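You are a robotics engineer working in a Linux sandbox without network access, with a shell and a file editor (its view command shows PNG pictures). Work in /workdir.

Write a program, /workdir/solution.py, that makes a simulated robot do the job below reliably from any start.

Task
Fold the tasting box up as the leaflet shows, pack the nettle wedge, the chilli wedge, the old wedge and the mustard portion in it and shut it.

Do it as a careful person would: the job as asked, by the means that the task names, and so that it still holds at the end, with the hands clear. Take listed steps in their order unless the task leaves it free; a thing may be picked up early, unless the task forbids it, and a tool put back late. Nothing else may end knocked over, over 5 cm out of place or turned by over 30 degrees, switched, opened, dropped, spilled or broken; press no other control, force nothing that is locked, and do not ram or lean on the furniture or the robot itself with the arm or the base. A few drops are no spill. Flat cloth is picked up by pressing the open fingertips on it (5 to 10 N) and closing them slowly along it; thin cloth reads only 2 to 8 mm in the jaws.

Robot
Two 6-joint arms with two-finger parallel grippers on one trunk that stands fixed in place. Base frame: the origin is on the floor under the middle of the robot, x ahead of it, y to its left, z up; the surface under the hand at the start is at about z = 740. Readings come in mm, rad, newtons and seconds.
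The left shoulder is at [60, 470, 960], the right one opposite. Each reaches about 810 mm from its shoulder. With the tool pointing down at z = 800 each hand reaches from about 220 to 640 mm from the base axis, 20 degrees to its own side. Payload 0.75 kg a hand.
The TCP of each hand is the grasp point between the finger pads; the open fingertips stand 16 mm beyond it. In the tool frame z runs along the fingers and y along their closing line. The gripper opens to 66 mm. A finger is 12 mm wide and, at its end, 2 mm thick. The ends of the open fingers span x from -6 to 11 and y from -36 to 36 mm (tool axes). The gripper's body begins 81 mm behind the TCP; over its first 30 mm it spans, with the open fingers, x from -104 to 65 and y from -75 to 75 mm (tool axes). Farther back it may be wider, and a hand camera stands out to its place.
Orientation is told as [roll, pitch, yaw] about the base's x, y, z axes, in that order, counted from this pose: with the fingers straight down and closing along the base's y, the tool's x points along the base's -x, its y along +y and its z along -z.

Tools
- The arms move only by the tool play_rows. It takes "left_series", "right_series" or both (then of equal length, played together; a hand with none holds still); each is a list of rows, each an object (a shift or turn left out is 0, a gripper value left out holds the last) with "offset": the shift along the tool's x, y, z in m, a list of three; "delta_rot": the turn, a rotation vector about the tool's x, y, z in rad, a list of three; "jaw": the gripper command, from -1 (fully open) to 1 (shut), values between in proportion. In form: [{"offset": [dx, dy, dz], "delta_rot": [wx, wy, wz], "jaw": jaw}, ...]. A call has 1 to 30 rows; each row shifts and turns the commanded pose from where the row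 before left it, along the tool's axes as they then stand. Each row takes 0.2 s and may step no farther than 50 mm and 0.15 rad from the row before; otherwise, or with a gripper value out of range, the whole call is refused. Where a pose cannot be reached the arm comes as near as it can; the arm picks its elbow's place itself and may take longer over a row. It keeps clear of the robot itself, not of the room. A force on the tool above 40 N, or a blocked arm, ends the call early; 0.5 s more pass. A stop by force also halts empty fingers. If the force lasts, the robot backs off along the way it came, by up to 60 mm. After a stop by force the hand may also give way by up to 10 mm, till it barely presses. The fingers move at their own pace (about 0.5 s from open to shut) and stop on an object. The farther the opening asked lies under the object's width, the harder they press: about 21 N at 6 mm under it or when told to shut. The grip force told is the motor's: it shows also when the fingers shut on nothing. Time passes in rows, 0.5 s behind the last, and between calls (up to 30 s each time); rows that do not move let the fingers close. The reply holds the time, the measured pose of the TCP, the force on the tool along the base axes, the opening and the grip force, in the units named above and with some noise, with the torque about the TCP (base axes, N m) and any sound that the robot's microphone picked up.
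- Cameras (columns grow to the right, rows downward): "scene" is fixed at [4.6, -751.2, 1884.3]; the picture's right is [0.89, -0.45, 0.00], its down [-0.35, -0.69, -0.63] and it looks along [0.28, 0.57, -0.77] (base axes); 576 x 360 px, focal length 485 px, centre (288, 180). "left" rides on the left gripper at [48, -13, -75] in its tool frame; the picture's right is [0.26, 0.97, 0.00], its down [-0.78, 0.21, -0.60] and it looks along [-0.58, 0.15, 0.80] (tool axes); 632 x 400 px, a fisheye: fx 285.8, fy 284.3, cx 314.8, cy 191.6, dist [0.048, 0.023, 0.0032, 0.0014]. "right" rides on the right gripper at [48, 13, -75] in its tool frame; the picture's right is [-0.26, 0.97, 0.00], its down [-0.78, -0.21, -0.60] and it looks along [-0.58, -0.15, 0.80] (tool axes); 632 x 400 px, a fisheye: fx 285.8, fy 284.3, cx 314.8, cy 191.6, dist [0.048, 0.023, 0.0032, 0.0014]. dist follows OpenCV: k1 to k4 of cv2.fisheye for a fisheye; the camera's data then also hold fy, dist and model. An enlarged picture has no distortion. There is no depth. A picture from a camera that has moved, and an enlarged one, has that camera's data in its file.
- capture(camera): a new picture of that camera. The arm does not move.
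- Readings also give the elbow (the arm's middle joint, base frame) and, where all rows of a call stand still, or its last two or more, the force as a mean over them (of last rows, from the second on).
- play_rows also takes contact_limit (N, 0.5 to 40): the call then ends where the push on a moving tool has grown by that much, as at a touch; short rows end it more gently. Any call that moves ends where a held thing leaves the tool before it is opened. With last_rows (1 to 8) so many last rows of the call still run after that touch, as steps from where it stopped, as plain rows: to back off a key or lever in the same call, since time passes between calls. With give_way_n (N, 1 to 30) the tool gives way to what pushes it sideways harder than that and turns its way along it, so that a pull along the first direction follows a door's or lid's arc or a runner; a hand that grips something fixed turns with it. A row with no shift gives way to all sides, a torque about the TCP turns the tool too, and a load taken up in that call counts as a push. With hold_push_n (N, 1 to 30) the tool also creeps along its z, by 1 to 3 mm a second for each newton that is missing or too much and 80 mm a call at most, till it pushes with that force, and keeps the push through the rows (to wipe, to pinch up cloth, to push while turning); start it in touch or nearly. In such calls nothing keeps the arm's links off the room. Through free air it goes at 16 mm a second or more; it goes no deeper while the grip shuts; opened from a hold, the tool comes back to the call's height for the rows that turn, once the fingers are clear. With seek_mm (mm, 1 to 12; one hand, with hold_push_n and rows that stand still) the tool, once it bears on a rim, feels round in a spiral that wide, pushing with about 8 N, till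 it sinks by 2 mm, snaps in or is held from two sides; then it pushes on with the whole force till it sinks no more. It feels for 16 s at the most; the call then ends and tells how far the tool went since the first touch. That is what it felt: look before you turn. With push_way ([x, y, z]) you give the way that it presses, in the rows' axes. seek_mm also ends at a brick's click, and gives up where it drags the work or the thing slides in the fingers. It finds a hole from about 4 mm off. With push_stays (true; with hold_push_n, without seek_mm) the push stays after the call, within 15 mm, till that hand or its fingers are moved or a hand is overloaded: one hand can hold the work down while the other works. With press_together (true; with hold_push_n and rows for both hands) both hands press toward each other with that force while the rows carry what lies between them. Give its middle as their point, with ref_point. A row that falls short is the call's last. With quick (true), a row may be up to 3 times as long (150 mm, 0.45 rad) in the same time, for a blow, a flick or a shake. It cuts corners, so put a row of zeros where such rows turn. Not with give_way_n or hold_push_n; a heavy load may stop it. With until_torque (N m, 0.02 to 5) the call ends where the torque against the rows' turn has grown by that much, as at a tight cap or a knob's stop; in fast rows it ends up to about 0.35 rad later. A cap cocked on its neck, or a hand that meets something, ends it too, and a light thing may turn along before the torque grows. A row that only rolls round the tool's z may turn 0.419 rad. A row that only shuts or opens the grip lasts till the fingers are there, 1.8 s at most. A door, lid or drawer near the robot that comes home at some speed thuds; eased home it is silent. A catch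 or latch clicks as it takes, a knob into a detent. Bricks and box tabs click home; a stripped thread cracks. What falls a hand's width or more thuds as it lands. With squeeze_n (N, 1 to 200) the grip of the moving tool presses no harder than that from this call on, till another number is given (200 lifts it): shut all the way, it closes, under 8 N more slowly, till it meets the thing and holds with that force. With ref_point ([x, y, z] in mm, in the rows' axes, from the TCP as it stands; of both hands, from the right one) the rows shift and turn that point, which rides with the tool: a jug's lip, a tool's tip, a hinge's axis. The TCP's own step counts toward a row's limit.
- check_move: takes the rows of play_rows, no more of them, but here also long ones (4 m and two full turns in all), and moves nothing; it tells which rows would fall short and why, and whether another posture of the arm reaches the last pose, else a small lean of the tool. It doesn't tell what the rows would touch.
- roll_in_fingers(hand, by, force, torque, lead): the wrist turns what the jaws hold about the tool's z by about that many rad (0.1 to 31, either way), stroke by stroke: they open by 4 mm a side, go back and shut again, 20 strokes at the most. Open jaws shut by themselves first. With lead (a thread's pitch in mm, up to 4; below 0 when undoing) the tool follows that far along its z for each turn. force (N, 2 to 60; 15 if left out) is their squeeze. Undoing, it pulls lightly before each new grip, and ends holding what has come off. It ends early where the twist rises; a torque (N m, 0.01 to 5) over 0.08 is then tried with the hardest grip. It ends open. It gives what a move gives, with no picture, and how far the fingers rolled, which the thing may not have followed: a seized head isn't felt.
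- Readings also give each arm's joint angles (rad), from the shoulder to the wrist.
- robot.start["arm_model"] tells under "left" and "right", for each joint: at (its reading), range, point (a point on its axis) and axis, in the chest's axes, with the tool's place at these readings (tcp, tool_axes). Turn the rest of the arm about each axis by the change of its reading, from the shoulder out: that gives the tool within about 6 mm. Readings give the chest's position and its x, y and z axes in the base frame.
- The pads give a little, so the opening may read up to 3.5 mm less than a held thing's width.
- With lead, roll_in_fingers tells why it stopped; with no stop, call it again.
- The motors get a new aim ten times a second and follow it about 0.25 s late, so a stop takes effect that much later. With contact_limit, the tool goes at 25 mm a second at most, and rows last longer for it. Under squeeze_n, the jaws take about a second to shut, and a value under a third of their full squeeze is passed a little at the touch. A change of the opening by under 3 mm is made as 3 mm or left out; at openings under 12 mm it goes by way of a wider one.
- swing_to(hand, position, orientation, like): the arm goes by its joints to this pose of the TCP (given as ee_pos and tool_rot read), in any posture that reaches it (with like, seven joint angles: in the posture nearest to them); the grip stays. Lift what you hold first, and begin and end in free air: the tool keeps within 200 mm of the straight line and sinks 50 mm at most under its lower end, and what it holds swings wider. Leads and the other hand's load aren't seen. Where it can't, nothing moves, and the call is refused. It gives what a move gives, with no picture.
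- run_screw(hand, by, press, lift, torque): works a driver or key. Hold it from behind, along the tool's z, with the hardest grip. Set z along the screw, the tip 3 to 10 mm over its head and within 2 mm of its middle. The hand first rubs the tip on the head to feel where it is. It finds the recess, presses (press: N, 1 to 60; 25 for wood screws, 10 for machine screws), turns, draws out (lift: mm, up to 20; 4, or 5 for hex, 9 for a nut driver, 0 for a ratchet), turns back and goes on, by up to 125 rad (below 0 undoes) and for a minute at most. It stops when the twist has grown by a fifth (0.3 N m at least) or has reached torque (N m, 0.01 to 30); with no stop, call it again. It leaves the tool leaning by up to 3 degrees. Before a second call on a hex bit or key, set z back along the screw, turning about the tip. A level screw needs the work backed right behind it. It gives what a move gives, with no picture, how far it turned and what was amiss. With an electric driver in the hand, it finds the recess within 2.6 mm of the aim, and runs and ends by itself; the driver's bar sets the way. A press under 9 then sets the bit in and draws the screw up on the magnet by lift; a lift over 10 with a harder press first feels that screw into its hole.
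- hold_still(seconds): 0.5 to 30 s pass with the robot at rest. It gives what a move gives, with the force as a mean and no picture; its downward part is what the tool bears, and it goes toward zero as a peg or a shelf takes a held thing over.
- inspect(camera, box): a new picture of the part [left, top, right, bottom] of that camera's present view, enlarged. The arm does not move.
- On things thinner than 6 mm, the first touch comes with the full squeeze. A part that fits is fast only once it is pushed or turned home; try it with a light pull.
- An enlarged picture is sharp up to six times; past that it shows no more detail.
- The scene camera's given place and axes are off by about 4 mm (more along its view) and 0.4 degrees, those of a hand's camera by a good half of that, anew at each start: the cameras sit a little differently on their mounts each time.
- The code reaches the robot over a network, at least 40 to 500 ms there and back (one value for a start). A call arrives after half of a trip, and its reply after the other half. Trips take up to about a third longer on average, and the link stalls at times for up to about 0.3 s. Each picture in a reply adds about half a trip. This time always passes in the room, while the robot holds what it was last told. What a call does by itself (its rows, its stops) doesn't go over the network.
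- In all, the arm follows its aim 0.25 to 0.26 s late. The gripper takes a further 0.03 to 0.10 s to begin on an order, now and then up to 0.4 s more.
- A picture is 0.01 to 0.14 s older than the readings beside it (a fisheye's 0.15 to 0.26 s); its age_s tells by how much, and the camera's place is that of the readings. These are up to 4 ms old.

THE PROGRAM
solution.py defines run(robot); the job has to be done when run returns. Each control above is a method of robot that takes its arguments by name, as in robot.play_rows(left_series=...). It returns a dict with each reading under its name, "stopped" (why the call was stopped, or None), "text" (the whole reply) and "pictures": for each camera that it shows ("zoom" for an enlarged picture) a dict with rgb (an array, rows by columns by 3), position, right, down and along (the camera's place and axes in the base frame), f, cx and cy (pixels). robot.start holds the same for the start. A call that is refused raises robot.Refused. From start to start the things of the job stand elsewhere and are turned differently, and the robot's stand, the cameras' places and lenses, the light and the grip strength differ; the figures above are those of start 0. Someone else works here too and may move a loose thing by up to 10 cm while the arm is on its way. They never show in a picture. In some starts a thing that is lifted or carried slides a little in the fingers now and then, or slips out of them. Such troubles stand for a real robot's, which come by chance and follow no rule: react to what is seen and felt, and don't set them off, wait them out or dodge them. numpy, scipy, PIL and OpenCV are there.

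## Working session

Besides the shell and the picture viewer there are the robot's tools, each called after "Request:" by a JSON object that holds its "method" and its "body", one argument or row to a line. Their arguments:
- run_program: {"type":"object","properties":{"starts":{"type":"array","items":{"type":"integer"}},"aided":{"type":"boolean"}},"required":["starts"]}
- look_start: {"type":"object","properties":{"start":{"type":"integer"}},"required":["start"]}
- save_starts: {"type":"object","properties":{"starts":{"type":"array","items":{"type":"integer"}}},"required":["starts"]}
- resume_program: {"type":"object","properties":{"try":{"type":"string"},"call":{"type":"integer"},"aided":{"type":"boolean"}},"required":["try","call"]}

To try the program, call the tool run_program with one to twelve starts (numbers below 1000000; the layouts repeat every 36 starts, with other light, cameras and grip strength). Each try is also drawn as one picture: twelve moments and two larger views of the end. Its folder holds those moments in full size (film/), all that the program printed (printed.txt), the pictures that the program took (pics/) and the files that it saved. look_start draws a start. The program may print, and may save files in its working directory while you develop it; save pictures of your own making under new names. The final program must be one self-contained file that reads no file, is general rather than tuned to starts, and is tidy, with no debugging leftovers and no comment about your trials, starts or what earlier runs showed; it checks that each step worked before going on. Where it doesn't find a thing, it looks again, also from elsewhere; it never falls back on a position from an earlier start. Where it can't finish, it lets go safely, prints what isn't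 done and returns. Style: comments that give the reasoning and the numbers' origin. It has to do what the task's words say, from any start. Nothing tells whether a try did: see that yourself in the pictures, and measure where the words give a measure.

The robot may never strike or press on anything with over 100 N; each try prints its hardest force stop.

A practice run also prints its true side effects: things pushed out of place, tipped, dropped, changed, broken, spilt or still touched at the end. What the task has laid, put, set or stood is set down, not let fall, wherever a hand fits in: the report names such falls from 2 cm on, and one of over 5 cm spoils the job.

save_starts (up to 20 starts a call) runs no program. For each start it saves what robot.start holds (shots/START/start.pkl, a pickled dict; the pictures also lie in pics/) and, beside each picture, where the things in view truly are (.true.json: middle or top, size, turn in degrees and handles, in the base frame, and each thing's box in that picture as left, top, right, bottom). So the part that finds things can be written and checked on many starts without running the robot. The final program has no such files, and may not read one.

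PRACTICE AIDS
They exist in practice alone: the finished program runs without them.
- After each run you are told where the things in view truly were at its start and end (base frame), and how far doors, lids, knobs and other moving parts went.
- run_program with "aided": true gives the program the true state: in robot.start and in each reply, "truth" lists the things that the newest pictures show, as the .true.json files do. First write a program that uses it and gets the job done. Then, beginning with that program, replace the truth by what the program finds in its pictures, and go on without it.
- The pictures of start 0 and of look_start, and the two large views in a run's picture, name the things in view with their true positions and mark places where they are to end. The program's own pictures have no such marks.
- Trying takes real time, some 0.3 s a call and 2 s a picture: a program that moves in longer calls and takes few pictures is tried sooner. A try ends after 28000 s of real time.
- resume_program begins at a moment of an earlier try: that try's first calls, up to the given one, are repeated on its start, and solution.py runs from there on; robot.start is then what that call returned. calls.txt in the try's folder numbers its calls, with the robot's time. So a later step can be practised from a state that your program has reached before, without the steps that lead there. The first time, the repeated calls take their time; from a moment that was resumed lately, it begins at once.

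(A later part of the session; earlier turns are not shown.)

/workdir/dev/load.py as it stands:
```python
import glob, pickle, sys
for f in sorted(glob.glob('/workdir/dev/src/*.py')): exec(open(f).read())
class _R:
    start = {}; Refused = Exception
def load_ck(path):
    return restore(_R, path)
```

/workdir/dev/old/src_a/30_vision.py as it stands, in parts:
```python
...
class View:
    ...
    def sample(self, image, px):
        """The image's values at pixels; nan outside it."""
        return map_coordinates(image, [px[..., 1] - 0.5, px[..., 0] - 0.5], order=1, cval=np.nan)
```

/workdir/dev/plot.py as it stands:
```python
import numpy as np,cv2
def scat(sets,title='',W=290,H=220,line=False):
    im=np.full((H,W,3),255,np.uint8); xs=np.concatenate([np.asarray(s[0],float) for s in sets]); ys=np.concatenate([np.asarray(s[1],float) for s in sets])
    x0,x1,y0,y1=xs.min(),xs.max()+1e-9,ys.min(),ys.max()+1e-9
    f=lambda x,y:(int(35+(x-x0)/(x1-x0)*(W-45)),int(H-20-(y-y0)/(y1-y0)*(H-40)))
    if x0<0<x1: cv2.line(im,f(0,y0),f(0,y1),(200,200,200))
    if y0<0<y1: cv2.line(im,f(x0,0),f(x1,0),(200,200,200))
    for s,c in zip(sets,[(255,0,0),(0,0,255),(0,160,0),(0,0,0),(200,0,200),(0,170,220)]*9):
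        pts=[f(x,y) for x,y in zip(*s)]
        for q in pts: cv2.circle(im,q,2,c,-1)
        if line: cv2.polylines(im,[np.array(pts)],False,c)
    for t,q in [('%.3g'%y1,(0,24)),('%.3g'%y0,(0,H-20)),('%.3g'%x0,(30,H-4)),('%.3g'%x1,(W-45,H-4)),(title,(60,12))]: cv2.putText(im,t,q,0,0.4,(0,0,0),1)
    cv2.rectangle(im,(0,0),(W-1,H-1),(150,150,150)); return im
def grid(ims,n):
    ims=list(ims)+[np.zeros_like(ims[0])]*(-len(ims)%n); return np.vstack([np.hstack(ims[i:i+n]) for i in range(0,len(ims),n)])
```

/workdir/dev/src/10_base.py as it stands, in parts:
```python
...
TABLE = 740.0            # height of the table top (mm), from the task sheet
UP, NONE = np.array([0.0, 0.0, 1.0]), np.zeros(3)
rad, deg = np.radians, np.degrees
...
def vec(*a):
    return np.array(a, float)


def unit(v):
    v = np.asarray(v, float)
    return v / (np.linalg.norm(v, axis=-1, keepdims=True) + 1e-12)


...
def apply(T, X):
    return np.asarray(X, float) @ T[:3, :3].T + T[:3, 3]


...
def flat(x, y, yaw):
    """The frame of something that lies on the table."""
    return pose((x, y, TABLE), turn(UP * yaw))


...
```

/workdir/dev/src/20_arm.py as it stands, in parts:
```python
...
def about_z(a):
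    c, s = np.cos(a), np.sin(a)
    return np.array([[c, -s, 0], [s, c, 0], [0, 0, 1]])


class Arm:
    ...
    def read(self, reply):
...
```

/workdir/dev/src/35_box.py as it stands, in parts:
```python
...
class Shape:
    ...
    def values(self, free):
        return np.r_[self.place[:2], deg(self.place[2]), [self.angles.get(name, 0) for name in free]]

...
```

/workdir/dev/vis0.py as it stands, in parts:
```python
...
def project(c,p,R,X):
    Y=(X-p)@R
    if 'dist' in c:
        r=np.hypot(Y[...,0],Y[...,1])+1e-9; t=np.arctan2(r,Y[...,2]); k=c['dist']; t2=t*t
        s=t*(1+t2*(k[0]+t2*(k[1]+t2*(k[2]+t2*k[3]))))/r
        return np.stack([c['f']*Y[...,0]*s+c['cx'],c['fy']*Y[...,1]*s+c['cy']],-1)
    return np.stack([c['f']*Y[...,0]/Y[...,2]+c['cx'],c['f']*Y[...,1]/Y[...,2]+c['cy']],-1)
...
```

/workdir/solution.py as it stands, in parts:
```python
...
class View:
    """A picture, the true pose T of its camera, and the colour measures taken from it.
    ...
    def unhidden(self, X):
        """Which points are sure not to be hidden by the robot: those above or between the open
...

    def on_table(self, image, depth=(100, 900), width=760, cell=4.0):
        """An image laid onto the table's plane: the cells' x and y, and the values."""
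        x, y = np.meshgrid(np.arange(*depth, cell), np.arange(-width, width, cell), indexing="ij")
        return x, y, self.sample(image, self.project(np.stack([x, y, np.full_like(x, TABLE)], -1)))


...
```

Request:
{"method": "run_program", "body": {
  "starts": [0,19,20,23,29,31],
  "aided": true
}}

```text
start 0: the program ran to its end; ended at 107 s after 78 calls; force stops 0; side effects: none; picture: runs/072_start0/film.png
truly, at the start (base frame, mm): tasting box middle [350.0, 127.0, 741.0], turned -164.0 degrees; nettle wedge middle [540.0, 332.0, 752.0], turned -100.0 degrees; tasting box inside top [351.0, 126.0, 743.0], turned -164.0 degrees; chilli wedge middle [288.0, 472.0, 752.0], turned -60.0 degrees; old wedge middle [564.0, -279.0, 752.0], turned -173.0 degrees; mustard portion middle [281.0, -340.0, 752.0], turned -65.0 degrees; tasting box right lid wing middle [316.0, -138.0, 741.0], turned to 0.0 degrees (shut 90.0, open 0.0); tasting box lid middle [419.0, -104.0, 741.0], turned to 0.0 degrees (shut 90.0, open 0.0); tasting box right back ear middle [272.0, -24.0, 741.0], turned to 0.0 degrees (shut 90.0, open 0.0); tasting box back wall middle [385.0, 9.0, 741.0], turned to -0.0 degrees (shut 90.0, open 0.0); tasting box front wall middle [316.0, 245.0, 741.0], turned to -0.0 degrees (shut 90.0, open 0.0); tasting box wall top middle [307.0, 274.0, 741.0], turned to -0.0 degrees (shut 90.0, open 0.0); tasting box left front ear middle [429.0, 278.0, 741.0], turned to -0.0 degrees (shut 90.0, open 0.0); tasting box inner wall middle [299.0, 302.0, 741.0], turned to 0.0 degrees (shut 90.0, open 0.0); tasting box left side middle [464.0, 161.0, 741.0], turned to 0.0 degrees (shut 90.0, open 0.0); tasting box lid flap middle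 [451.0, -213.0, 741.0], turned to 0.0 degrees (shut 90.0, open 0.0)
truly, at the end (base frame, mm): tasting box middle [350.0, 127.0, 741.0], turned -164.0 degrees; nettle wedge middle [540.0, 332.0, 752.0], turned -100.0 degrees; tasting box inside top [351.0, 126.0, 743.0], turned -164.0 degrees; chilli wedge middle [288.0, 472.0, 752.0], turned -60.0 degrees; old wedge middle [564.0, -279.0, 752.0], turned -173.0 degrees; mustard portion middle [281.0, -340.0, 752.0], turned -65.0 degrees; tasting box inner wall middle [299.0, 302.0, 741.0], turned to 0.0 degrees (shut 90.0, open 0.0); tasting box wall top middle [307.0, 274.0, 741.0], turned to -0.0 degrees (shut 90.0, open 0.0); tasting box front wall middle [316.0, 245.0, 741.0], turned to -0.0 degrees (shut 90.0, open 0.0); tasting box right lid wing middle [316.0, -138.0, 741.0], turned to 0.0 degrees (shut 90.0, open 0.0); tasting box lid flap middle [451.0, -213.0, 741.0], turned to 0.0 degrees (shut 90.0, open 0.0); tasting box right front ear middle [203.0, 211.0, 741.0], turned to -0.0 degrees (shut 90.0, open 0.0); tasting box left front ear middle [429.0, 278.0, 741.0], turned to -0.0 degrees (shut 90.0, open 0.0); tasting box lid middle [419.0, -104.0, 741.0], turned to 0.0 degrees (shut 90.0, open 0.0); tasting box right back ear middle [272.0, -24.0, 741.0], turned to 0.0 degrees (shut 90.0, open 0.0); tasting box right side middle [237.0, 94.0, 741.0], turned to 0.0 degrees (shut 90.0, open 0.0)
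truly, parts that move: tasting box right lid wing turns from 90 (shut) to 0 (open) degrees: 0 at the start, 0 to 0 on the way, 0 at the end; tasting box lid turns from 90 (shut) to 0 (open) degrees: 0 at the start, 0 to 0 on the way, 0 at the end; tasting box right back ear turns from 90 (shut) to 0 (open) degrees: 0 at the start, 0 to 0 on the way, 0 at the end; tasting box back wall turns from 90 (shut) to 0 (open) degrees: -0 at the start, -0 to -0 on the way, -0 at the end; tasting box front wall turns from 90 (shut) to 0 (open) degrees: -0 at the start, -0 to -0 on the way, -0 at the end; tasting box wall top turns from 90 (shut) to 0 (open) degrees: -0 at the start, -0 to -0 on the way, -0 at the end; tasting box left front ear turns from 90 (shut) to 0 (open) degrees: -0 at the start, -0 to -0 on the way, -0 at the end; tasting box inner wall turns from 90 (shut) to 0 (open) degrees: 0 at the start, 0 to 0 on the way, 0 at the end
[349.8 128.9  16.5] box [350.0, 127.0, 741.0] 16 t0  91.7
CHECKPOINT cal call 66

start 19: the program ran to its end; ended at 90 s after 78 calls; force stops 0; side effects: none; picture: runs/072_start19/film.png
truly, at the start (base frame, mm): tasting box middle [412.0, -79.0, 741.0], turned -177.0 degrees; nettle wedge middle [682.0, 226.0, 752.0], turned -159.0 degrees; tasting box inside top [412.0, -81.0, 743.0], turned -177.0 degrees; chilli wedge middle [482.0, 326.0, 752.0], turned -71.0 degrees; old wedge middle [643.0, -499.0, 752.0], turned 60.0 degrees; mustard portion middle [409.0, -524.0, 752.0], turned 114.0 degrees; tasting box right back ear middle [301.0, -208.0, 741.0], turned to 0.0 degrees (shut 90.0, open 0.0); tasting box front wall middle [405.0, 44.0, 741.0], turned to -0.0 degrees (shut 90.0, open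 0.0); tasting box wall top middle [403.0, 74.0, 741.0], turned to -0.0 degrees (shut 90.0, open 0.0); tasting box right front ear middle [287.0, 36.0, 741.0], turned to -0.0 degrees (shut 90.0, open 0.0); tasting box back wall middle [419.0, -202.0, 741.0], turned to -0.0 degrees (shut 90.0, open 0.0); tasting box inner wall middle [401.0, 103.0, 741.0], turned to -0.0 degrees (shut 90.0, open 0.0); tasting box right lid wing middle [319.0, -330.0, 741.0], turned to 0.0 degrees (shut 90.0, open 0.0); tasting box lid middle [426.0, -320.0, 741.0], turned to 0.0 degrees (shut 90.0, open 0.0); tasting box right side middle [294.0, -86.0, 741.0], turned to -0.0 degrees (shut 90.0, open 0.0); tasting box left front ear middle [523.0, 50.0, 741.0], turned to -0.0 degrees (shut 90.0, open 0.0)
truly, at the end (base frame, mm): tasting box middle [412.0, -79.0, 741.0], turned -177.0 degrees; nettle wedge middle [682.0, 226.0, 752.0], turned -159.0 degrees; chilli wedge middle [482.0, 326.0, 752.0], turned -71.0 degrees; old wedge middle [643.0, -499.0, 752.0], turned 60.0 degrees; mustard portion middle [409.0, -524.0, 752.0], turned 114.0 degrees; tasting box lid flap middle [433.0, -433.0, 741.0], turned to 0.0 degrees (shut 90.0, open 0.0); tasting box right lid wing middle [319.0, -330.0, 741.0], turned to 0.0 degrees (shut 90.0, open 0.0); tasting box lid middle [426.0, -320.0, 741.0], turned to 0.0 degrees (shut 90.0, open 0.0); tasting box inner wall middle [401.0, 103.0, 741.0], turned to -0.0 degrees (shut 90.0, open 0.0); tasting box left lid wing middle [534.0, -317.0, 741.0], turned to 0.0 degrees (shut 90.0, open 0.0); tasting box wall top middle [403.0, 74.0, 741.0], turned to -0.0 degrees (shut 90.0, open 0.0); tasting box front wall middle [405.0, 44.0, 741.0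], turned to -0.0 degrees (shut 90.0, open 0.0); tasting box left front ear middle [523.0, 50.0, 741.0], turned to -0.0 degrees (shut 90.0, open 0.0); tasting box right back ear middle [301.0, -208.0, 741.0], turned to 0.0 degrees (shut 90.0, open 0.0); tasting box back wall middle [419.0, -202.0, 741.0], turned to -0.0 degrees (shut 90.0, open 0.0); tasting box right front ear middle [287.0, 36.0, 741.0], turned to -0.0 degrees (shut 90.0, open 0.0)
truly, parts that move: tasting box right back ear turns from 90 (shut) to 0 (open) degrees: 0 at the start, 0 to 0 on the way, 0 at the end; tasting box front wall turns from 90 (shut) to 0 (open) degrees: -0 at the start, -0 to -0 on the way, -0 at the end; tasting box wall top turns from 90 (shut) to 0 (open) degrees: -0 at the start, -0 to -0 on the way, -0 at the end; tasting box right front ear turns from 90 (shut) to 0 (open) degrees: -0 at the start, -0 to -0 on the way, -0 at the end; tasting box back wall turns from 90 (shut) to 0 (open) degrees: -0 at the start, -0 to -0 on the way, -0 at the end; tasting box inner wall turns from 90 (shut) to 0 (open) degrees: -0 at the start, -0 to -0 on the way, -0 at the end; tasting box right lid wing turns from 90 (shut) to 0 (open) degrees: 0 at the start, 0 to 0 on the way, 0 at the end; tasting box lid turns from 90 (shut) to 0 (open) degrees: 0 at the start, 0 to 0 on the way, 0 at the end
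[416.  -79.2   3.7] box [412.0, -79.0, 741.0] 3 t0  77.9
CHECKPOINT cal call 66

start 20: the program ran to its end; ended at 99 s after 78 calls; force stops 0; side effects: none; picture: runs/072_start20/film.png
truly, at the start (base frame, mm): tasting box middle [452.0, 59.0, 741.0], turned -175.0 degrees; nettle wedge middle [487.0, 437.0, 752.0], turned -114.0 degrees; tasting box inside top [452.0, 57.0, 743.0], turned -175.0 degrees; chilli wedge middle [728.0, 390.0, 752.0], turned 87.0 degrees; old wedge middle [590.0, -376.0, 752.0], turned 6.0 degrees; mustard portion middle [294.0, -316.0, 752.0], turned 75.0 degrees; tasting box right front ear middle [324.0, 171.0, 741.0], turned to -0.0 degrees (shut 90.0, open 0.0); tasting box front wall middle [441.0, 182.0, 741.0], turned to -0.0 degrees (shut 90.0, open 0.0); tasting box wall top middle [438.0, 211.0, 741.0], turned to -0.0 degrees (shut 90.0, open 0.0); tasting box inner wall middle [436.0, 241.0, 741.0], turned to -0.0 degrees (shut 90.0, open 0.0); tasting box right lid wing middle [366.0, -195.0, 741.0], turned to 0.0 degrees (shut 90.0, open 0.0); tasting box right back ear middle [345.0, -74.0, 741.0], turned to 0.0 degrees (shut 90.0, open 0.0); tasting box right side middle [334.0, 48.0, 741.0], turned to 0.0 degrees (shut 90.0, open 0.0); tasting box lid middle [473.0, -182.0, 741.0], turned to 0.0 degrees (shut 90.0, open 0.0); tasting box left front ear middle [559.0, 191.0, 741.0], turned to -0.0 degrees (shut 90.0, open 0.0); tasting box back wall middle [463.0, -64.0, 741.0], turned to -0.0 degrees (shut 90.0, open 0.0)
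truly, at the end (base frame, mm): tasting box middle [452.0, 59.0, 741.0], turned -175.0 degrees; nettle wedge middle [487.0, 437.0, 752.0], turned -114.0 degrees; tasting box inside top [452.0, 57.0, 743.0], turned -175.0 degrees; chilli wedge middle [728.0, 390.0, 752.0], turned 87.0 degrees; old wedge middle [590.0, -376.0, 752.0], turned 6.0 degrees; mustard portion middle [294.0, -316.0, 752.0], turned 75.0 degrees; tasting box right lid wing middle [366.0, -195.0, 741.0], turned to 0.0 degrees (shut 90.0, open 0.0); tasting box lid flap middle [483.0, -295.0, 741.0], turned to 0.0 degrees (shut 90.0, open 0.0); tasting box left front ear middle [559.0, 191.0, 741.0], turned to -0.0 degrees (shut 90.0, open 0.0); tasting box lid middle [473.0, -182.0, 741.0], turned to 0.0 degrees (shut 90.0, open 0.0); tasting box right back ear middle [345.0, -74.0, 741.0], turned to 0.0 degrees (shut 90.0, open 0.0); tasting box inner wall middle [436.0, 241.0, 741.0], turned to -0.0 degrees (shut 90.0, open 0.0); leaflet middle [766.0, 84.0, 873.0], turned -76.0 degrees; tasting box wall top middle [438.0, 211.0, 741.0], turned to -0.0 degrees (shut 90.0, open 0.0); tasting box front wall middle [441.0, 182.0, 741.0], turned to -0.0 degrees (shut 90.0, open 0.0); tasting box back wall middle [463.0, -64.0, 741.0], turned to -0.0 degrees (shut 90.0, open 0.0)
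truly, parts that move: tasting box right front ear turns from 90 (shut) to 0 (open) degrees: -0 at the start, -0 to -0 on the way, -0 at the end; tasting box front wall turns from 90 (shut) to 0 (open) degrees: -0 at the start, -0 to -0 on the way, -0 at the end; tasting box wall top turns from 90 (shut) to 0 (open) degrees: -0 at the start, -0 to -0 on the way, -0 at the end; tasting box inner wall turns from 90 (shut) to 0 (open) degrees: -0 at the start, -0 to -0 on the way, -0 at the end; tasting box right lid wing turns from 90 (shut) to 0 (open) degrees: 0 at the start, 0 to 0 on the way, 0 at the end; tasting box right back ear turns from 90 (shut) to 0 (open) degrees: 0 at the start, 0 to 0 on the way, 0 at the end; tasting box right side turns from 90 (shut) to 0 (open) degrees: 0 at the start, 0 to 0 on the way, 0 at the end; tasting box lid turns from 90 (shut) to 0 (open) degrees: 0 at the start, 0 to 0 on the way, 0 at the end
[449.2  56.6   4.8] box [452.0, 59.0, 741.0] 5 t0  85.2
CHECKPOINT cal call 66

start 23: the program ran to its end; ended at 88 s after 78 calls; force stops 0; side effects: none; picture: runs/072_start23/film.png
truly, at the start (base frame, mm): tasting box middle [357.0, 64.0, 741.0], turned -169.0 degrees; nettle wedge middle [540.0, 306.0, 752.0], turned -150.0 degrees; tasting box inside top [357.0, 63.0, 743.0], turned -169.0 degrees; chilli wedge middle [485.0, 514.0, 752.0], turned 5.0 degrees; old wedge middle [548.0, -404.0, 752.0], turned -163.0 degrees; mustard portion middle [634.0, -253.0, 752.0], turned -159.0 degrees; tasting box front wall middle [333.0, 185.0, 741.0], turned to -0.0 degrees (shut 90.0, open 0.0); tasting box wall top middle [327.0, 215.0, 741.0], turned to -0.0 degrees (shut 90.0, open 0.0);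 tasting box left front ear middle [449.0, 208.0, 741.0], turned to -0.0 degrees (shut 90.0, open 0.0); tasting box inner wall middle [322.0, 244.0, 741.0], turned to -0.0 degrees (shut 90.0, open 0.0); tasting box back wall middle [381.0, -56.0, 741.0], turned to -0.0 degrees (shut 90.0, open 0.0); tasting box right back ear middle [265.0, -79.0, 741.0], turned to 0.0 degrees (shut 90.0, open 0.0); tasting box left side middle [473.0, 87.0, 741.0], turned to 0.0 degrees (shut 90.0, open 0.0); tasting box lid middle [404.0, -172.0, 741.0], turned to 0.0 degrees (shut 90.0, open 0.0); tasting box right lid wing middle [298.0, -197.0, 741.0], turned to 0.0 degrees (shut 90.0, open 0.0); tasting box right front ear middle [217.0, 162.0, 741.0], turned to -0.0 degrees (shut 90.0, open 0.0)
truly, at the end (base frame, mm): tasting box middle [357.0, 64.0, 741.0], turned -169.0 degrees; nettle wedge middle [540.0, 306.0, 752.0], turned -150.0 degrees; tasting box inside top [357.0, 63.0, 743.0], turned -169.0 degrees; chilli wedge middle [485.0, 514.0, 752.0], turned 5.0 degrees; old wedge middle [548.0, -404.0, 752.0], turned -163.0 degrees; mustard portion middle [634.0, -253.0, 752.0], turned -159.0 degrees; tasting box left lid wing middle [510.0, -155.0, 741.0], turned to 0.0 degrees (shut 90.0, open 0.0); tasting box lid flap middle [426.0, -283.0, 741.0], turned to 0.0 degrees (shut 90.0, open 0.0); tasting box lid middle [404.0, -172.0, 741.0], turned to 0.0 degrees (shut 90.0, open 0.0); tasting box left back ear middle [496.0, -33.0, 741.0], turned to 0.0 degrees (shut 90.0, open 0.0); tasting box inner wall middle [322.0, 244.0, 741.0], turned to -0.0 degrees (shut 90.0, open 0.0); tasting box left front ear middle [449.0, 208.0, 741.0], turned to -0.0 degrees (shut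 90.0, open 0.0); tasting box back wall middle [381.0, -56.0, 741.0], turned to -0.0 degrees (shut 90.0, open 0.0); tasting box right lid wing middle [298.0, -197.0, 741.0], turned to 0.0 degrees (shut 90.0, open 0.0); leaflet middle [761.0, 30.0, 873.0], turned -89.0 degrees; tasting box left side middle [473.0, 87.0, 741.0], turned to 0.0 degrees (shut 90.0, open 0.0)
truly, parts that move: tasting box front wall turns from 90 (shut) to 0 (open) degrees: -0 at the start, -0 to -0 on the way, -0 at the end; tasting box wall top turns from 90 (shut) to 0 (open) degrees: -0 at the start, -0 to -0 on the way, -0 at the end; tasting box left front ear turns from 90 (shut) to 0 (open) degrees: -0 at the start, -0 to -0 on the way, -0 at the end; tasting box inner wall turns from 90 (shut) to 0 (open) degrees: -0 at the start, -0 to -0 on the way, -0 at the end; tasting box back wall turns from 90 (shut) to 0 (open) degrees: -0 at the start, -0 to -0 on the way, -0 at the end; tasting box right back ear turns from 90 (shut) to 0 (open) degrees: 0 at the start, 0 to 0 on the way, 0 at the end; tasting box left side turns from 90 (shut) to 0 (open) degrees: 0 at the start, 0 to 0 on the way, 0 at the end; tasting box lid turns from 90 (shut) to 0 (open) degrees: 0 at the start, 0 to 0 on the way, 0 at the end
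[354.8  66.   11.4] box [357.0, 64.0, 741.0] 11 t0  77.4
CHECKPOINT cal call 66

start 29: the program ran to its end; ended at 114 s after 78 calls; force stops 0; side effects: none; picture: runs/072_start29/film.png
truly, at the start (base frame, mm): tasting box middle [384.0, 142.0, 741.0], turned -169.0 degrees; nettle wedge middle [661.0, 315.0, 752.0], turned 61.0 degrees; tasting box inside top [384.0, 140.0, 743.0], turned -169.0 degrees; chilli wedge middle [322.0, 460.0, 752.0], turned -44.0 degrees; old wedge middle [563.0, -494.0, 752.0], turned 117.0 degrees; mustard portion middle [290.0, -351.0, 752.0], turned 29.0 degrees; tasting box right lid wing middle [327.0, -120.0, 741.0], turned to 0.0 degrees (shut 90.0, open 0.0); tasting box lid middle [432.0, -95.0, 741.0], turned to 0.0 degrees (shut 90.0, open 0.0); tasting box right back ear middle [293.0, -2.0, 741.0], turned to 0.0 degrees (shut 90.0, open 0.0); tasting box back wall middle [408.0, 21.0, 741.0], turned to -0.0 degrees (shut 90.0, open 0.0); tasting box front wall middle [359.0, 262.0, 741.0], turned to -0.0 degrees (shut 90.0, open 0.0); tasting box wall top middle [353.0, 292.0, 741.0], turned to -0.0 degrees (shut 90.0, open 0.0); tasting box left front ear middle [475.0, 285.0, 741.0], turned to -0.0 degrees (shut 90.0, open 0.0); tasting box inner wall middle [347.0, 321.0, 741.0], turned to -0.0 degrees (shut 90.0, open 0.0); tasting box lid flap middle [454.0, -206.0, 741.0], turned to 0.0 degrees (shut 90.0, open 0.0); tasting box left side middle [500.0, 165.0, 741.0], turned to 0.0 degrees (shut 90.0, open 0.0)
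truly, at the end (base frame, mm): tasting box middle [384.0, 142.0, 741.0], turned -169.0 degrees; nettle wedge middle [661.0, 315.0, 752.0], turned 61.0 degrees; tasting box inside top [384.0, 140.0, 743.0], turned -169.0 degrees; chilli wedge middle [322.0, 460.0, 752.0], turned -44.0 degrees; old wedge middle [563.0, -494.0, 752.0], turned 117.0 degrees; mustard portion middle [290.0, -351.0, 752.0], turned 29.0 degrees; tasting box inner wall middle [347.0, 321.0, 741.0], turned to -0.0 degrees (shut 90.0, open 0.0); tasting box wall top middle [353.0, 292.0, 741.0], turned to -0.0 degrees (shut 90.0, open 0.0); tasting box front wall middle [359.0, 262.0, 741.0], turned to -0.0 degrees (shut 90.0, open 0.0); tasting box right front ear middle [244.0, 238.0, 741.0], turned to -0.0 degrees (shut 90.0, open 0.0); tasting box lid flap middle [454.0, -206.0, 741.0], turned to 0.0 degrees (shut 90.0, open 0.0); tasting box right lid wing middle [327.0, -120.0, 741.0], turned to 0.0 degrees (shut 90.0, open 0.0); tasting box left front ear middle [475.0, 285.0, 741.0], turned to -0.0 degrees (shut 90.0, open 0.0); tasting box lid middle [432.0, -95.0, 741.0], turned to 0.0 degrees (shut 90.0, open 0.0); tasting box right side middle [268.0, 118.0, 741.0], turned to 0.0 degrees (shut 90.0, open 0.0); tasting box right back ear middle [293.0, -2.0, 741.0], turned to 0.0 degrees (shut 90.0, open 0.0)
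truly, parts that move: tasting box right lid wing turns from 90 (shut) to 0 (open) degrees: 0 at the start, 0 to 0 on the way, 0 at the end; tasting box lid turns from 90 (shut) to 0 (open) degrees: 0 at the start, 0 to 0 on the way, 0 at the end; tasting box right back ear turns from 90 (shut) to 0 (open) degrees: 0 at the start, 0 to 0 on the way, 0 at the end; tasting box back wall turns from 90 (shut) to 0 (open) degrees: -0 at the start, -0 to -0 on the way, -0 at the end; tasting box front wall turns from 90 (shut) to 0 (open) degrees: -0 at the start, -0 to -0 on the way, -0 at the end; tasting box wall top turns from 90 (shut) to 0 (open) degrees: -0 at the start, -0 to -0 on the way, -0 at the end; tasting box left front ear turns from 90 (shut) to 0 (open) degrees: -0 at the start, -0 to -0 on the way, -0 at the end; tasting box inner wall turns from 90 (shut) to 0 (open) degrees: -0 at the start, -0 to -0 on the way, -0 at the end
[384.1 137.1  11.2] box [384.0, 142.0, 741.0] 11 t0  96.8
CHECKPOINT cal call 66

start 31: the program ran to its end; ended at 94 s after 78 calls; force stops 0; side effects: none; picture: runs/072_start31/film.png
truly, at the start (base frame, mm): tasting box middle [422.0, 140.0, 741.0], turned -178.0 degrees; nettle wedge middle [572.0, 450.0, 752.0], turned 12.0 degrees; tasting box inside top [422.0, 139.0, 743.0], turned -178.0 degrees; chilli wedge middle [445.0, 492.0, 752.0], turned -47.0 degrees; old wedge middle [317.0, -275.0, 752.0], turned -65.0 degrees; mustard portion middle [363.0, -468.0, 752.0], turned -114.0 degrees; tasting box wall top middle [416.0, 293.0, 741.0], turned to -0.0 degrees (shut 90.0, open 0.0); tasting box front wall middle [417.0, 263.0, 741.0], turned to -0.0 degrees (shut 90.0, open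 0.0); tasting box inner wall middle [415.0, 323.0, 741.0], turned to -0.0 degrees (shut 90.0, open 0.0); tasting box right lid wing middle [324.0, -109.0, 741.0], turned to 0.0 degrees (shut 90.0, open 0.0); tasting box left front ear middle [535.0, 267.0, 741.0], turned to -0.0 degrees (shut 90.0, open 0.0); tasting box right back ear middle [309.0, 13.0, 741.0], turned to 0.0 degrees (shut 90.0, open 0.0); tasting box right front ear middle [299.0, 258.0, 741.0], turned to -0.0 degrees (shut 90.0, open 0.0); tasting box lid middle [431.0, -101.0, 741.0], turned to 0.0 degrees (shut 90.0, open 0.0); tasting box back wall middle [427.0, 17.0, 741.0], turned to -0.0 degrees (shut 90.0, open 0.0); tasting box left side middle [540.0, 145.0, 741.0], turned to 0.0 degrees (shut 90.0, open 0.0)
truly, at the end (base frame, mm): tasting box middle [422.0, 140.0, 741.0], turned -178.0 degrees; nettle wedge middle [572.0, 450.0, 752.0], turned 12.0 degrees; chilli wedge middle [445.0, 492.0, 752.0], turned -47.0 degrees; old wedge middle [317.0, -275.0, 752.0], turned -65.0 degrees; mustard portion middle [363.0, -468.0, 752.0], turned -114.0 degrees; tasting box inner wall middle [415.0, 323.0, 741.0], turned to -0.0 degrees (shut 90.0, open 0.0); tasting box wall top middle [416.0, 293.0, 741.0], turned to -0.0 degrees (shut 90.0, open 0.0); tasting box front wall middle [417.0, 263.0, 741.0], turned to -0.0 degrees (shut 90.0, open 0.0); tasting box right front ear middle [299.0, 258.0, 741.0], turned to -0.0 degrees (shut 90.0, open 0.0); tasting box left front ear middle [535.0, 267.0, 741.0], turned to -0.0 degrees (shut 90.0, open 0.0); tasting box lid flap middle [436.0, -214.0, 741.0], turned to 0.0 degrees (shut 90.0, open 0.0); ring weight middle [515.0, -732.0, 750.0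], turned -90.0 degrees; tasting box right lid wing middle [324.0, -109.0, 741.0], turned to 0.0 degrees (shut 90.0, open 0.0); tasting box right side middle [304.0, 136.0, 741.0], turned to 0.0 degrees (shut 90.0, open 0.0); tasting box left side middle [540.0, 145.0, 741.0], turned to 0.0 degrees (shut 90.0, open 0.0); pressing bar middle [435.0, -825.0, 746.0], turned -90.0 degrees
truly, parts that move: tasting box wall top turns from 90 (shut) to 0 (open) degrees: -0 at the start, -0 to -0 on the way, -0 at the end; tasting box front wall turns from 90 (shut) to 0 (open) degrees: -0 at the start, -0 to -0 on the way, -0 at the end; tasting box inner wall turns from 90 (shut) to 0 (open) degrees: -0 at the start, -0 to -0 on the way, -0 at the end; tasting box right lid wing turns from 90 (shut) to 0 (open) degrees: 0 at the start, 0 to 0 on the way, 0 at the end; tasting box left front ear turns from 90 (shut) to 0 (open) degrees: -0 at the start, -0 to -0 on the way, -0 at the end; tasting box right back ear turns from 90 (shut) to 0 (open) degrees: 0 at the start, 0 to 0 on the way, 0 at the end; tasting box right front ear turns from 90 (shut) to 0 (open) degrees: -0 at the start, -0 to -0 on the way, -0 at the end; tasting box lid turns from 90 (shut) to 0 (open) degrees: 0 at the start, 0 to 0 on the way, 0 at the end
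[420.6 135.4   2.1] box [422.0, 140.0, 741.0] 2 t0  82.6
CHECKPOINT cal call 66
```

```bash
cd /workdir; cat > dev/it0.py <<'EOF'
exec(open('/workdir/dev/load.py').read()); exec(open('/workdir/dev/plot.py').read())
def load_items(path):
    out, items, place, box = pickle.load(open(path, 'rb')); V_ = {}
    for tag, lens, T, mount, png in out:
        V_[tag] = View(dict(lens, rgb=cv2.imdecode(png, 1)), T, mount)
    return V_, items, place, box
def bgr(v): return np.clip(v.raw[..., ::-1], 0, 255).astype('u1').copy()
EOF
python3 - <<'EOF'
exec(open('/workdir/dev/it0.py').read())
ims=[]
for n in (0,19,20,23,29,31):
    Vs,items,place,box=load_items(f'runs/072_start{n}/items.pkl')
    for k in ('nettle wedge','chilli wedge','old wedge','mustard portion'):
        v=Vs[k]; c=v.project(np.array(items[k]['centre'],float)).astype(int); im=cv2.copyMakeBorder(bgr(v),100,100,100,100,0)
        ims.append(im[c[1]+100-80:c[1]+100+80, c[0]+100-100:c[0]+100+100])
cv2.imwrite('dev/v.png',grid(ims,4))
Vs,items,place,box=load_items(f'runs/072_start20/items.pkl')
cv2.imwrite('dev/v2.png',grid([cv2.resize(bgr(Vs[k]),(560,354)) for k in ('scene','rest left','rest right','chilli wedge')],2))
EOF
```

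```text
(no output)
```

View /workdir/dev/v.png

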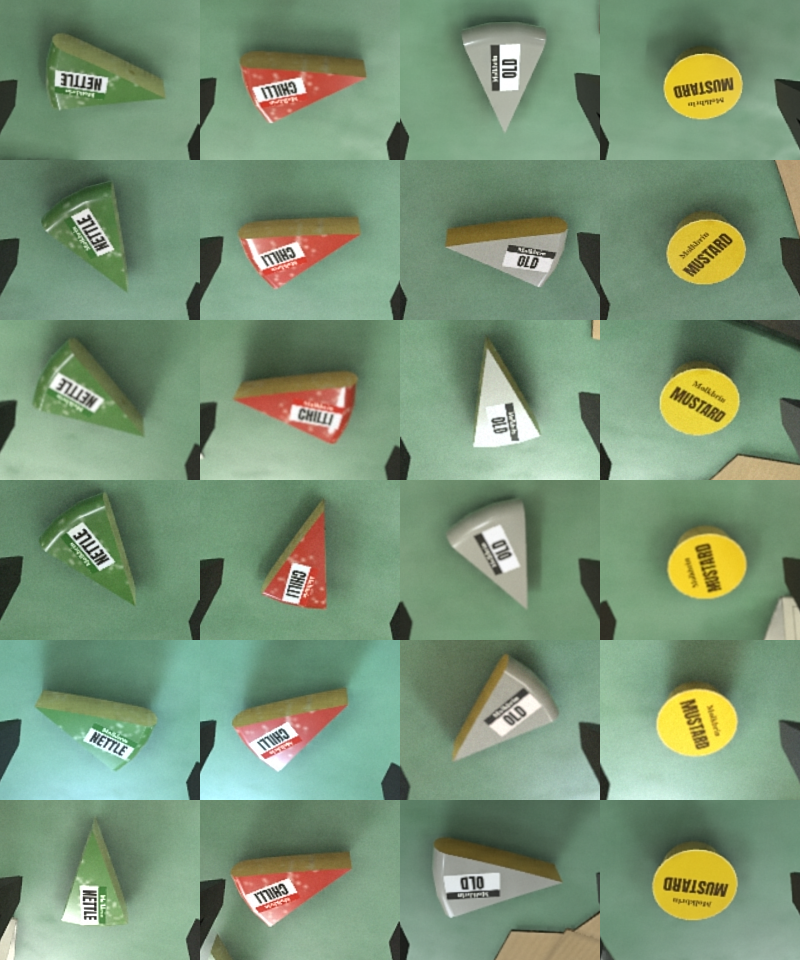

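View /workdir/dev/v2.png

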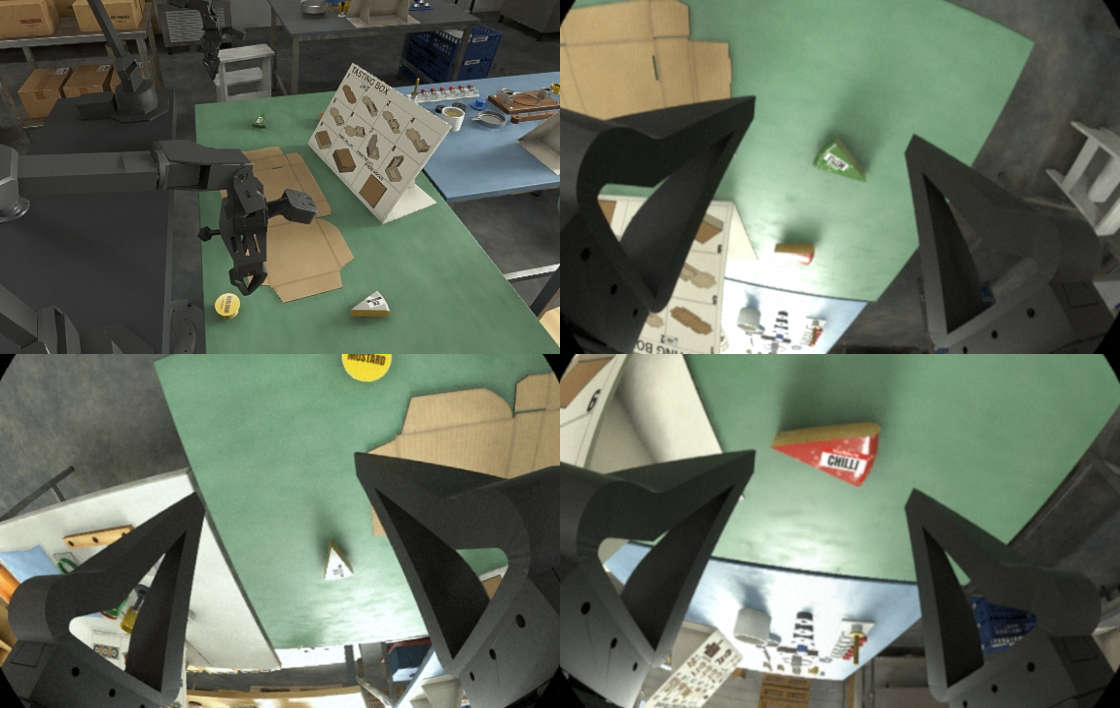

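```bash
cd /workdir
python3 - <<'EOF'
import re
p='/workdir/dev/src/30_vision.py'; s=open(p).read()
old=s[s.index("    def on_table(self"):]
new='''    def on_table(self, image, depth=(100, 900), width=760, cell=4.0):
        """An image laid onto the table's plane: the cells' x and y, and the values."""
        x, y = np.meshgrid(np.arange(*depth, cell), np.arange(-width, width, cell), indexing="ij")
        return x, y, self.sample(image, self.project(np.stack([x, y, np.full_like(x, TABLE)], -1)))
'''
assert old==new
EOF
cat > dev/src/45_items.py <<'EOF'


# ---------------------------------------------------------------------------------------------
# Finding the portions in pictures
# ---------------------------------------------------------------------------------------------
# A wedge is a sector 83 mm long and 53 mm wide, the mustard a tub of 53 mm; all are 24 mm high.
# A portion's frame has its origin under its centre of mass, and x toward a wedge's rind.

PORTIONS = ("nettle wedge", "chilli wedge", "old wedge", "mustard portion")
HIGH = 24.0
APEX = 54.0              # from a wedge's point to its centre of mass


def ring(angles, radius, height, x=0):
    return np.stack([x + radius * np.cos(angles), radius * np.sin(angles), np.full(len(angles), height)], 1)


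WEDGE = np.vstack([np.vstack([(-APEX, 0, z), ring(rad(np.linspace(-18.6, 18.6, 5)), radius, z, -APEX)])
                   for radius, z in ((81, HIGH), (83, HIGH - 4), (83, 0))])
TUB = np.vstack([ring(rad(np.arange(0, 360, 15)), radius, z) for radius, z in ((26.5, HIGH), (22, 0))])


def silhouette(solid, yaw, eye, spacing):
    """The outline of a solid as it is seen from the eye, on the plane of its top: evenly spaced
    points, and which of 24 ways their normals point."""
    X = solid @ about_z(yaw).T
    X = eye + (X - eye) * ((eye[2] - HIGH) / (eye[2] - X[:, 2:]))
    hull = cv2.convexHull(X[:, :2].astype(np.float32))[:, 0].astype(float)
    edges = np.roll(hull, -1, 0) - hull
    ends = np.r_[0, np.cumsum(np.linalg.norm(edges, axis=1))]
    s = np.arange(spacing / 2, ends[-1], spacing)
    i = np.searchsorted(ends, s) - 1
    ways = np.round(np.arctan2(-edges[i, 0], edges[i, 1]) / rad(15)).astype(int) % 24
    return hull[i] + unit(edges[i]) * (s - ends[i])[:, None], ways


class Plan:
    """A view laid onto the plane of the portions' tops, within `span` mm of a place, with maps
    of how sharp an edge faces each of 24 ways and has bare table or card beyond it."""

    MARGIN = 110         # the longest way from a wedge's middle to its outline in a slanting view

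    def __init__(self, view, centre, span, cell, ground):
        self.view, self.cell, self.pad = view, cell, int(self.MARGIN / cell)
        self.top = ground + HIGH
        self.x, self.y = (c + cell * np.arange(-int(s / cell) - self.pad, int(s / cell) + self.pad + 1)
                          for c, s in zip(centre, np.broadcast_to(span, 2)))
        X = np.stack(np.broadcast_arrays(self.x[:, None], self.y, self.top), -1)
        px = view.project(X)
        shows = view.unhidden(X.reshape(-1, 3)).reshape(X.shape[:2]) | (view.mount is None)
        # Shadows and glare change the light softly, and the hue hardly at all.
        layers = [view.sample(image, px) for image in (view.hue[..., 0], view.hue[..., 1], 0.4 * view.light)]
        bare = shows & ((view.sample(view.green, px) > 0.5) | (view.sample(view.card, px) > 0.65) & (ground > TABLE))
        blur = max(1.0, np.linalg.norm(view.T[:3, 3] - X[len(X) // 2, X.shape[1] // 2]) / view.lens["f"] / cell * 0.6)
        slopes = np.nan_to_num(np.gradient(cv2.GaussianBlur(np.stack(layers, -1), (0, 0), blur), axis=(0, 1)))
        self.edges = []
        for way in rad(np.arange(0, 360, 15)):
            n = vec(np.cos(way), np.sin(way))
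            across, along = (np.linalg.norm(np.tensordot(d, slopes, 1), axis=-1) for d in (n, n[::-1] * (1, -1)))
            beyond = np.roll(bare, -np.round(n * (2 * blur + 3 / cell)).astype(int), (0, 1))
            sharp = np.maximum(across - along, 0) * blur
            self.edges.append((sharp / (sharp + 0.025) * beyond).astype(np.float32))

    def best(self, solid, yaws, rows, columns):
        """The best score and place of a solid with its middle in the given ranges of cells."""
        eye = self.view.T[:3, 3] - (self.x[sum(rows) // 2], self.y[sum(columns) // 2], self.top - HIGH)
        best = (0.0, None)
        for yaw in yaws:
            points, ways = silhouette(solid, yaw, eye, 2.5 * self.cell)
            cells = np.clip(np.round(points / self.cell).astype(int), -self.pad, self.pad)
            score = sum(self.edges[way][rows[0] + i:rows[1] + i, columns[0] + j:columns[1] + j]
                        for (i, j), way in zip(cells, ways)) / len(ways)
            i, j = np.unravel_index(score.argmax(), score.shape)
            if score[i, j] > best[0]:
                best = (score[i, j], vec(self.x[rows[0] + i], self.y[columns[0] + j], yaw))
        return best

    def tiles(self, size):
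        """The area in parts so small that a solid looks alike all over each."""
        cuts = [np.linspace(self.pad, len(a) - self.pad, int((len(a) - 2 * self.pad) * self.cell / size) + 2).astype(int)
                for a in (self.x, self.y)]
        return [(rows, columns) for rows in zip(cuts[0], cuts[0][1:]) for columns in zip(cuts[1], cuts[1][1:])]


def top_colour(view, solid, place, ground):
    """The usual hue and light of a portion's top, around its label."""
    spots = (ring(rad(np.arange(0, 360, 15)), 21, HIGH) if solid is TUB else
             np.array([(x, y * (x + APEX), HIGH) for x in np.arange(-36, -17, 3.0) for y in (-0.15, 0, 0.15)]))
    px = view.project(apply(flat(*place), spots) + UP * (ground - TABLE))
    return np.nanmedian([view.sample(image, px) for image in (view.hue[..., 0], view.hue[..., 1], view.light - view.table_light)], 1)


def portions_in(view, centre, span, ground=TABLE):
    found = []
    plan = Plan(view, centre, span, 2.5, ground)
    for solid, yaws in ((WEDGE, rad(np.arange(0, 360, 8))), (TUB, [0])):
        for tile in plan.tiles(70):
            score, place = plan.best(solid, yaws, *tile)
            if score > 0.25:
                found.append((score, place, solid))
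    out = []
    for score, place, solid in sorted(found, key=lambda a: -a[0]):
        if any(np.linalg.norm(place[:2] - o[1][:2]) < 40 for o in out):
            continue
        close = Plan(view, place[:2], 6, 1.0, ground)
        fine, place = close.best(solid, place[2] + rad(np.arange(-10, 11, 1.5) if solid is WEDGE else [0]), *close.tiles(70)[0])
        if place is not None:
            out.append((fine, place, solid, score, top_colour(view, solid, place, ground)))
    return out
EOF
cat > dev/it1.py <<'EOF'
exec(open('/workdir/dev/it0.py').read())
import time, warnings; warnings.simplefilter('ignore')
np.set_printoptions(precision=2)
for n in (0,19,20,23,29,31):
    Vs,items,place,box=load_items(f'/workdir/runs/072_start{n}/items.pkl'); off=place[:2]-box['centre'][:2]
    for k in eval(sys.argv[1]):
        v=Vs[k]; t0=time.time()
        c,span=(np.array(items[k]['centre'][:2])+(20,-15),110) if k in items else ((500,400 if 'left' in k else -400),(290,230)) if 'rest' in k else ((500,0),(290,620))
        line=f'{n} {k[:7]:7s}'
        for fine,pl,solid,score,col in portions_in(v,c,span):
            mid=pl[:2]-(12.5*np.array([np.cos(pl[2]),np.sin(pl[2])]) if solid is WEDGE else 0)-off
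            kk=min(items,key=lambda a:np.linalg.norm(mid-items[a]['centre'][:2])); d=mid-items[kk]['centre'][:2]
            ok=np.linalg.norm(d)<30
            line+=f" | {'W' if solid is WEDGE else 'T'} {score:.2f} {fine:.2f} "+(f"{kk[:3]} {d[0]:.0f},{d[1]:.0f}"+(f",{(deg(pl[2])-items[kk]['yaw']+90)%360-90:.0f}" if solid is WEDGE else '') if ok else f'FALSE {pl[0]:.0f},{pl[1]:.0f}')+f' {col}'
        print(line, f'{time.time()-t0:.1f}s')
EOF
python3 dev/it1.py "PORTIONS"
```

```text
0 nettle  | W 0.57 0.58 net -2,2,-0 [-0.41 -0.59 -0.32] | W 0.33 0.28 FALSE 672,282 [-0.04 -0.1   0.32] 0.3s
0 chilli  | W 0.68 0.72 chi -3,1,0 [ 0.76 -0.22 -0.42] | W 0.26 0.30 FALSE 210,572 [-0.31 -0.22 -0.11] | W 0.25 0.25 FALSE 252,500 [ 0.75 -0.22 -0.43] 0.4s
0 old wed | W 0.66 0.64 old -1,0,0 [-0.03 -0.06  0.28] | W 0.29 0.11 FALSE 564,-203 [-0.1  -0.12 -0.85] 0.3s
0 mustard | T 0.90 0.85 mus 0,-0 [ 0.08 -1.38 -0.1 ] | W 0.28 0.31 FALSE 209,-245 [-0.29 -0.2  -0.22] | W 0.26 0.20 FALSE 388,-239 [ 0.07 -0.32  0.08] 0.4s
19 nettle  | W 0.68 0.64 net 1,2,-0 [-0.4  -0.57 -0.18] | W 0.26 0.21 FALSE 674,268 [-0.32 -0.21  0.11] 0.3s
19 chilli  | W 0.76 0.72 chi -2,3,-0 [ 0.86 -0.24 -0.36] | W 0.29 0.25 FALSE 614,240 [-0.42 -0.57 -0.82] 0.3s
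19 old wed | W 0.62 0.65 old 0,0,2 [-0.03 -0.06  0.29] | W 0.27 0.25 FALSE 550,-616 [-0.23 -0.17  0.07] 0.3s
19 mustard | T 0.90 0.85 mus 2,1 [ 0.1  -1.26  0.05] 0.2s
20 nettle  | W 0.63 0.61 net 1,0,-0 [-0.36 -0.51 -0.25] | W 0.40 0.32 net -19,17,-38 [-0.17 -0.29 -0.52] 0.3s
20 chilli  | W 0.78 0.75 chi 2,-3,0 [ 0.83 -0.19 -0.12] 0.2s
20 old wed | W 0.62 0.57 old -3,1,-0 [-0.03 -0.06  0.37] 0.2s
20 mustard | T 0.89 0.84 mus 0,0 [ 0.05 -1.22 -0.05] | W 0.34 0.29 FALSE 429,-307 [ 0.06 -0.31  0.12] | W 0.32 0.31 FALSE 216,-298 [-0.08 -0.15 -1.03] | W 0.32 0.28 FALSE 256,-270 [-0.34 -0.26 -0.27] 0.4s
23 nettle  | W 0.66 0.64 net 1,2,0 [-0.42 -0.62 -0.34] | W 0.31 0.29 net -11,26,181 [-0.27 -0.24 -0.41] 0.3s
23 chilli  | W 0.78 0.77 chi -4,1,0 [ 0.89 -0.17 -0.29] | W 0.26 0.25 chi -18,4,146 [ 0.72 -0.14 -0.14] 0.3s
23 old wed | W 0.68 0.67 old 6,3,2 [-0.02 -0.06  0.3 ] | W 0.30 0.26 FALSE 516,-522 [-0.03 -0.04  0.58] | W 0.26 0.18 FALSE 676,-520 [-0.03 -0.03  0.61] 0.3s
23 mustard | T 0.91 0.86 mus 2,2 [ 0.1  -1.44  0.04] | W 0.31 0.24 FALSE 758,-160 [-0.04 -0.08  0.38] | W 0.30 0.23 FALSE 710,-160 [-0.04 -0.08  0.38] | T 0.26 0.20 old 11,22 [-0.06 -0.22 -0.19] 0.4s
29 nettle  | W 0.61 0.59 net 1,-2,-1 [-0.37 -0.4  -0.12] | W 0.30 0.29 net -25,8,176 [-0.03 -0.45 -0.17] 0.3s
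29 chilli  | W 0.72 0.69 chi 0,3,-1 [ 0.82 -0.2  -0.41] 0.2s
29 old wed | W 0.69 0.65 old -3,-0,0 [-0.01 -0.07  0.27] 0.2s
29 mustard | T 0.89 0.84 mus -3,1 [ 0.   -1.2  -0.01] 0.2s
31 nettle  | W 0.55 0.52 net -2,0,0 [-0.36 -0.46 -0.02] | W 0.36 0.28 FALSE 536,464 [-0.25 -0.18 -0.14] | W 0.25 0.24 FALSE 571,484 [-0.25 -0.19 -0.18] 0.4s
31 chilli  | W 0.74 0.71 chi 0,2,-0 [ 0.85 -0.16 -0.17] | W 0.33 0.28 FALSE 515,467 [-0.25 -0.2  -0.25] | W 0.26 0.20 FALSE 566,499 [-0.18 -0.11  0.41] 0.4s
31 old wed | W 0.69 0.65 old -2,1,0 [-0.05 -0.07  0.25] | W 0.33 0.28 FALSE 447,-224 [ 0.1  -0.31  0.16] | W 0.29 0.28 FALSE 393,-226 [ 0.1  -0.31  0.16] 0.4s
31 mustard | T 0.91 0.87 mus -1,1 [ 0.14 -1.41  0.  ] | W 0.30 0.25 FALSE 484,-579 [-0.03 -0.05  0.57] | W 0.26 0.25 FALSE 323,-579 [-0.02 -0.08 -0.76] 0.4s
```

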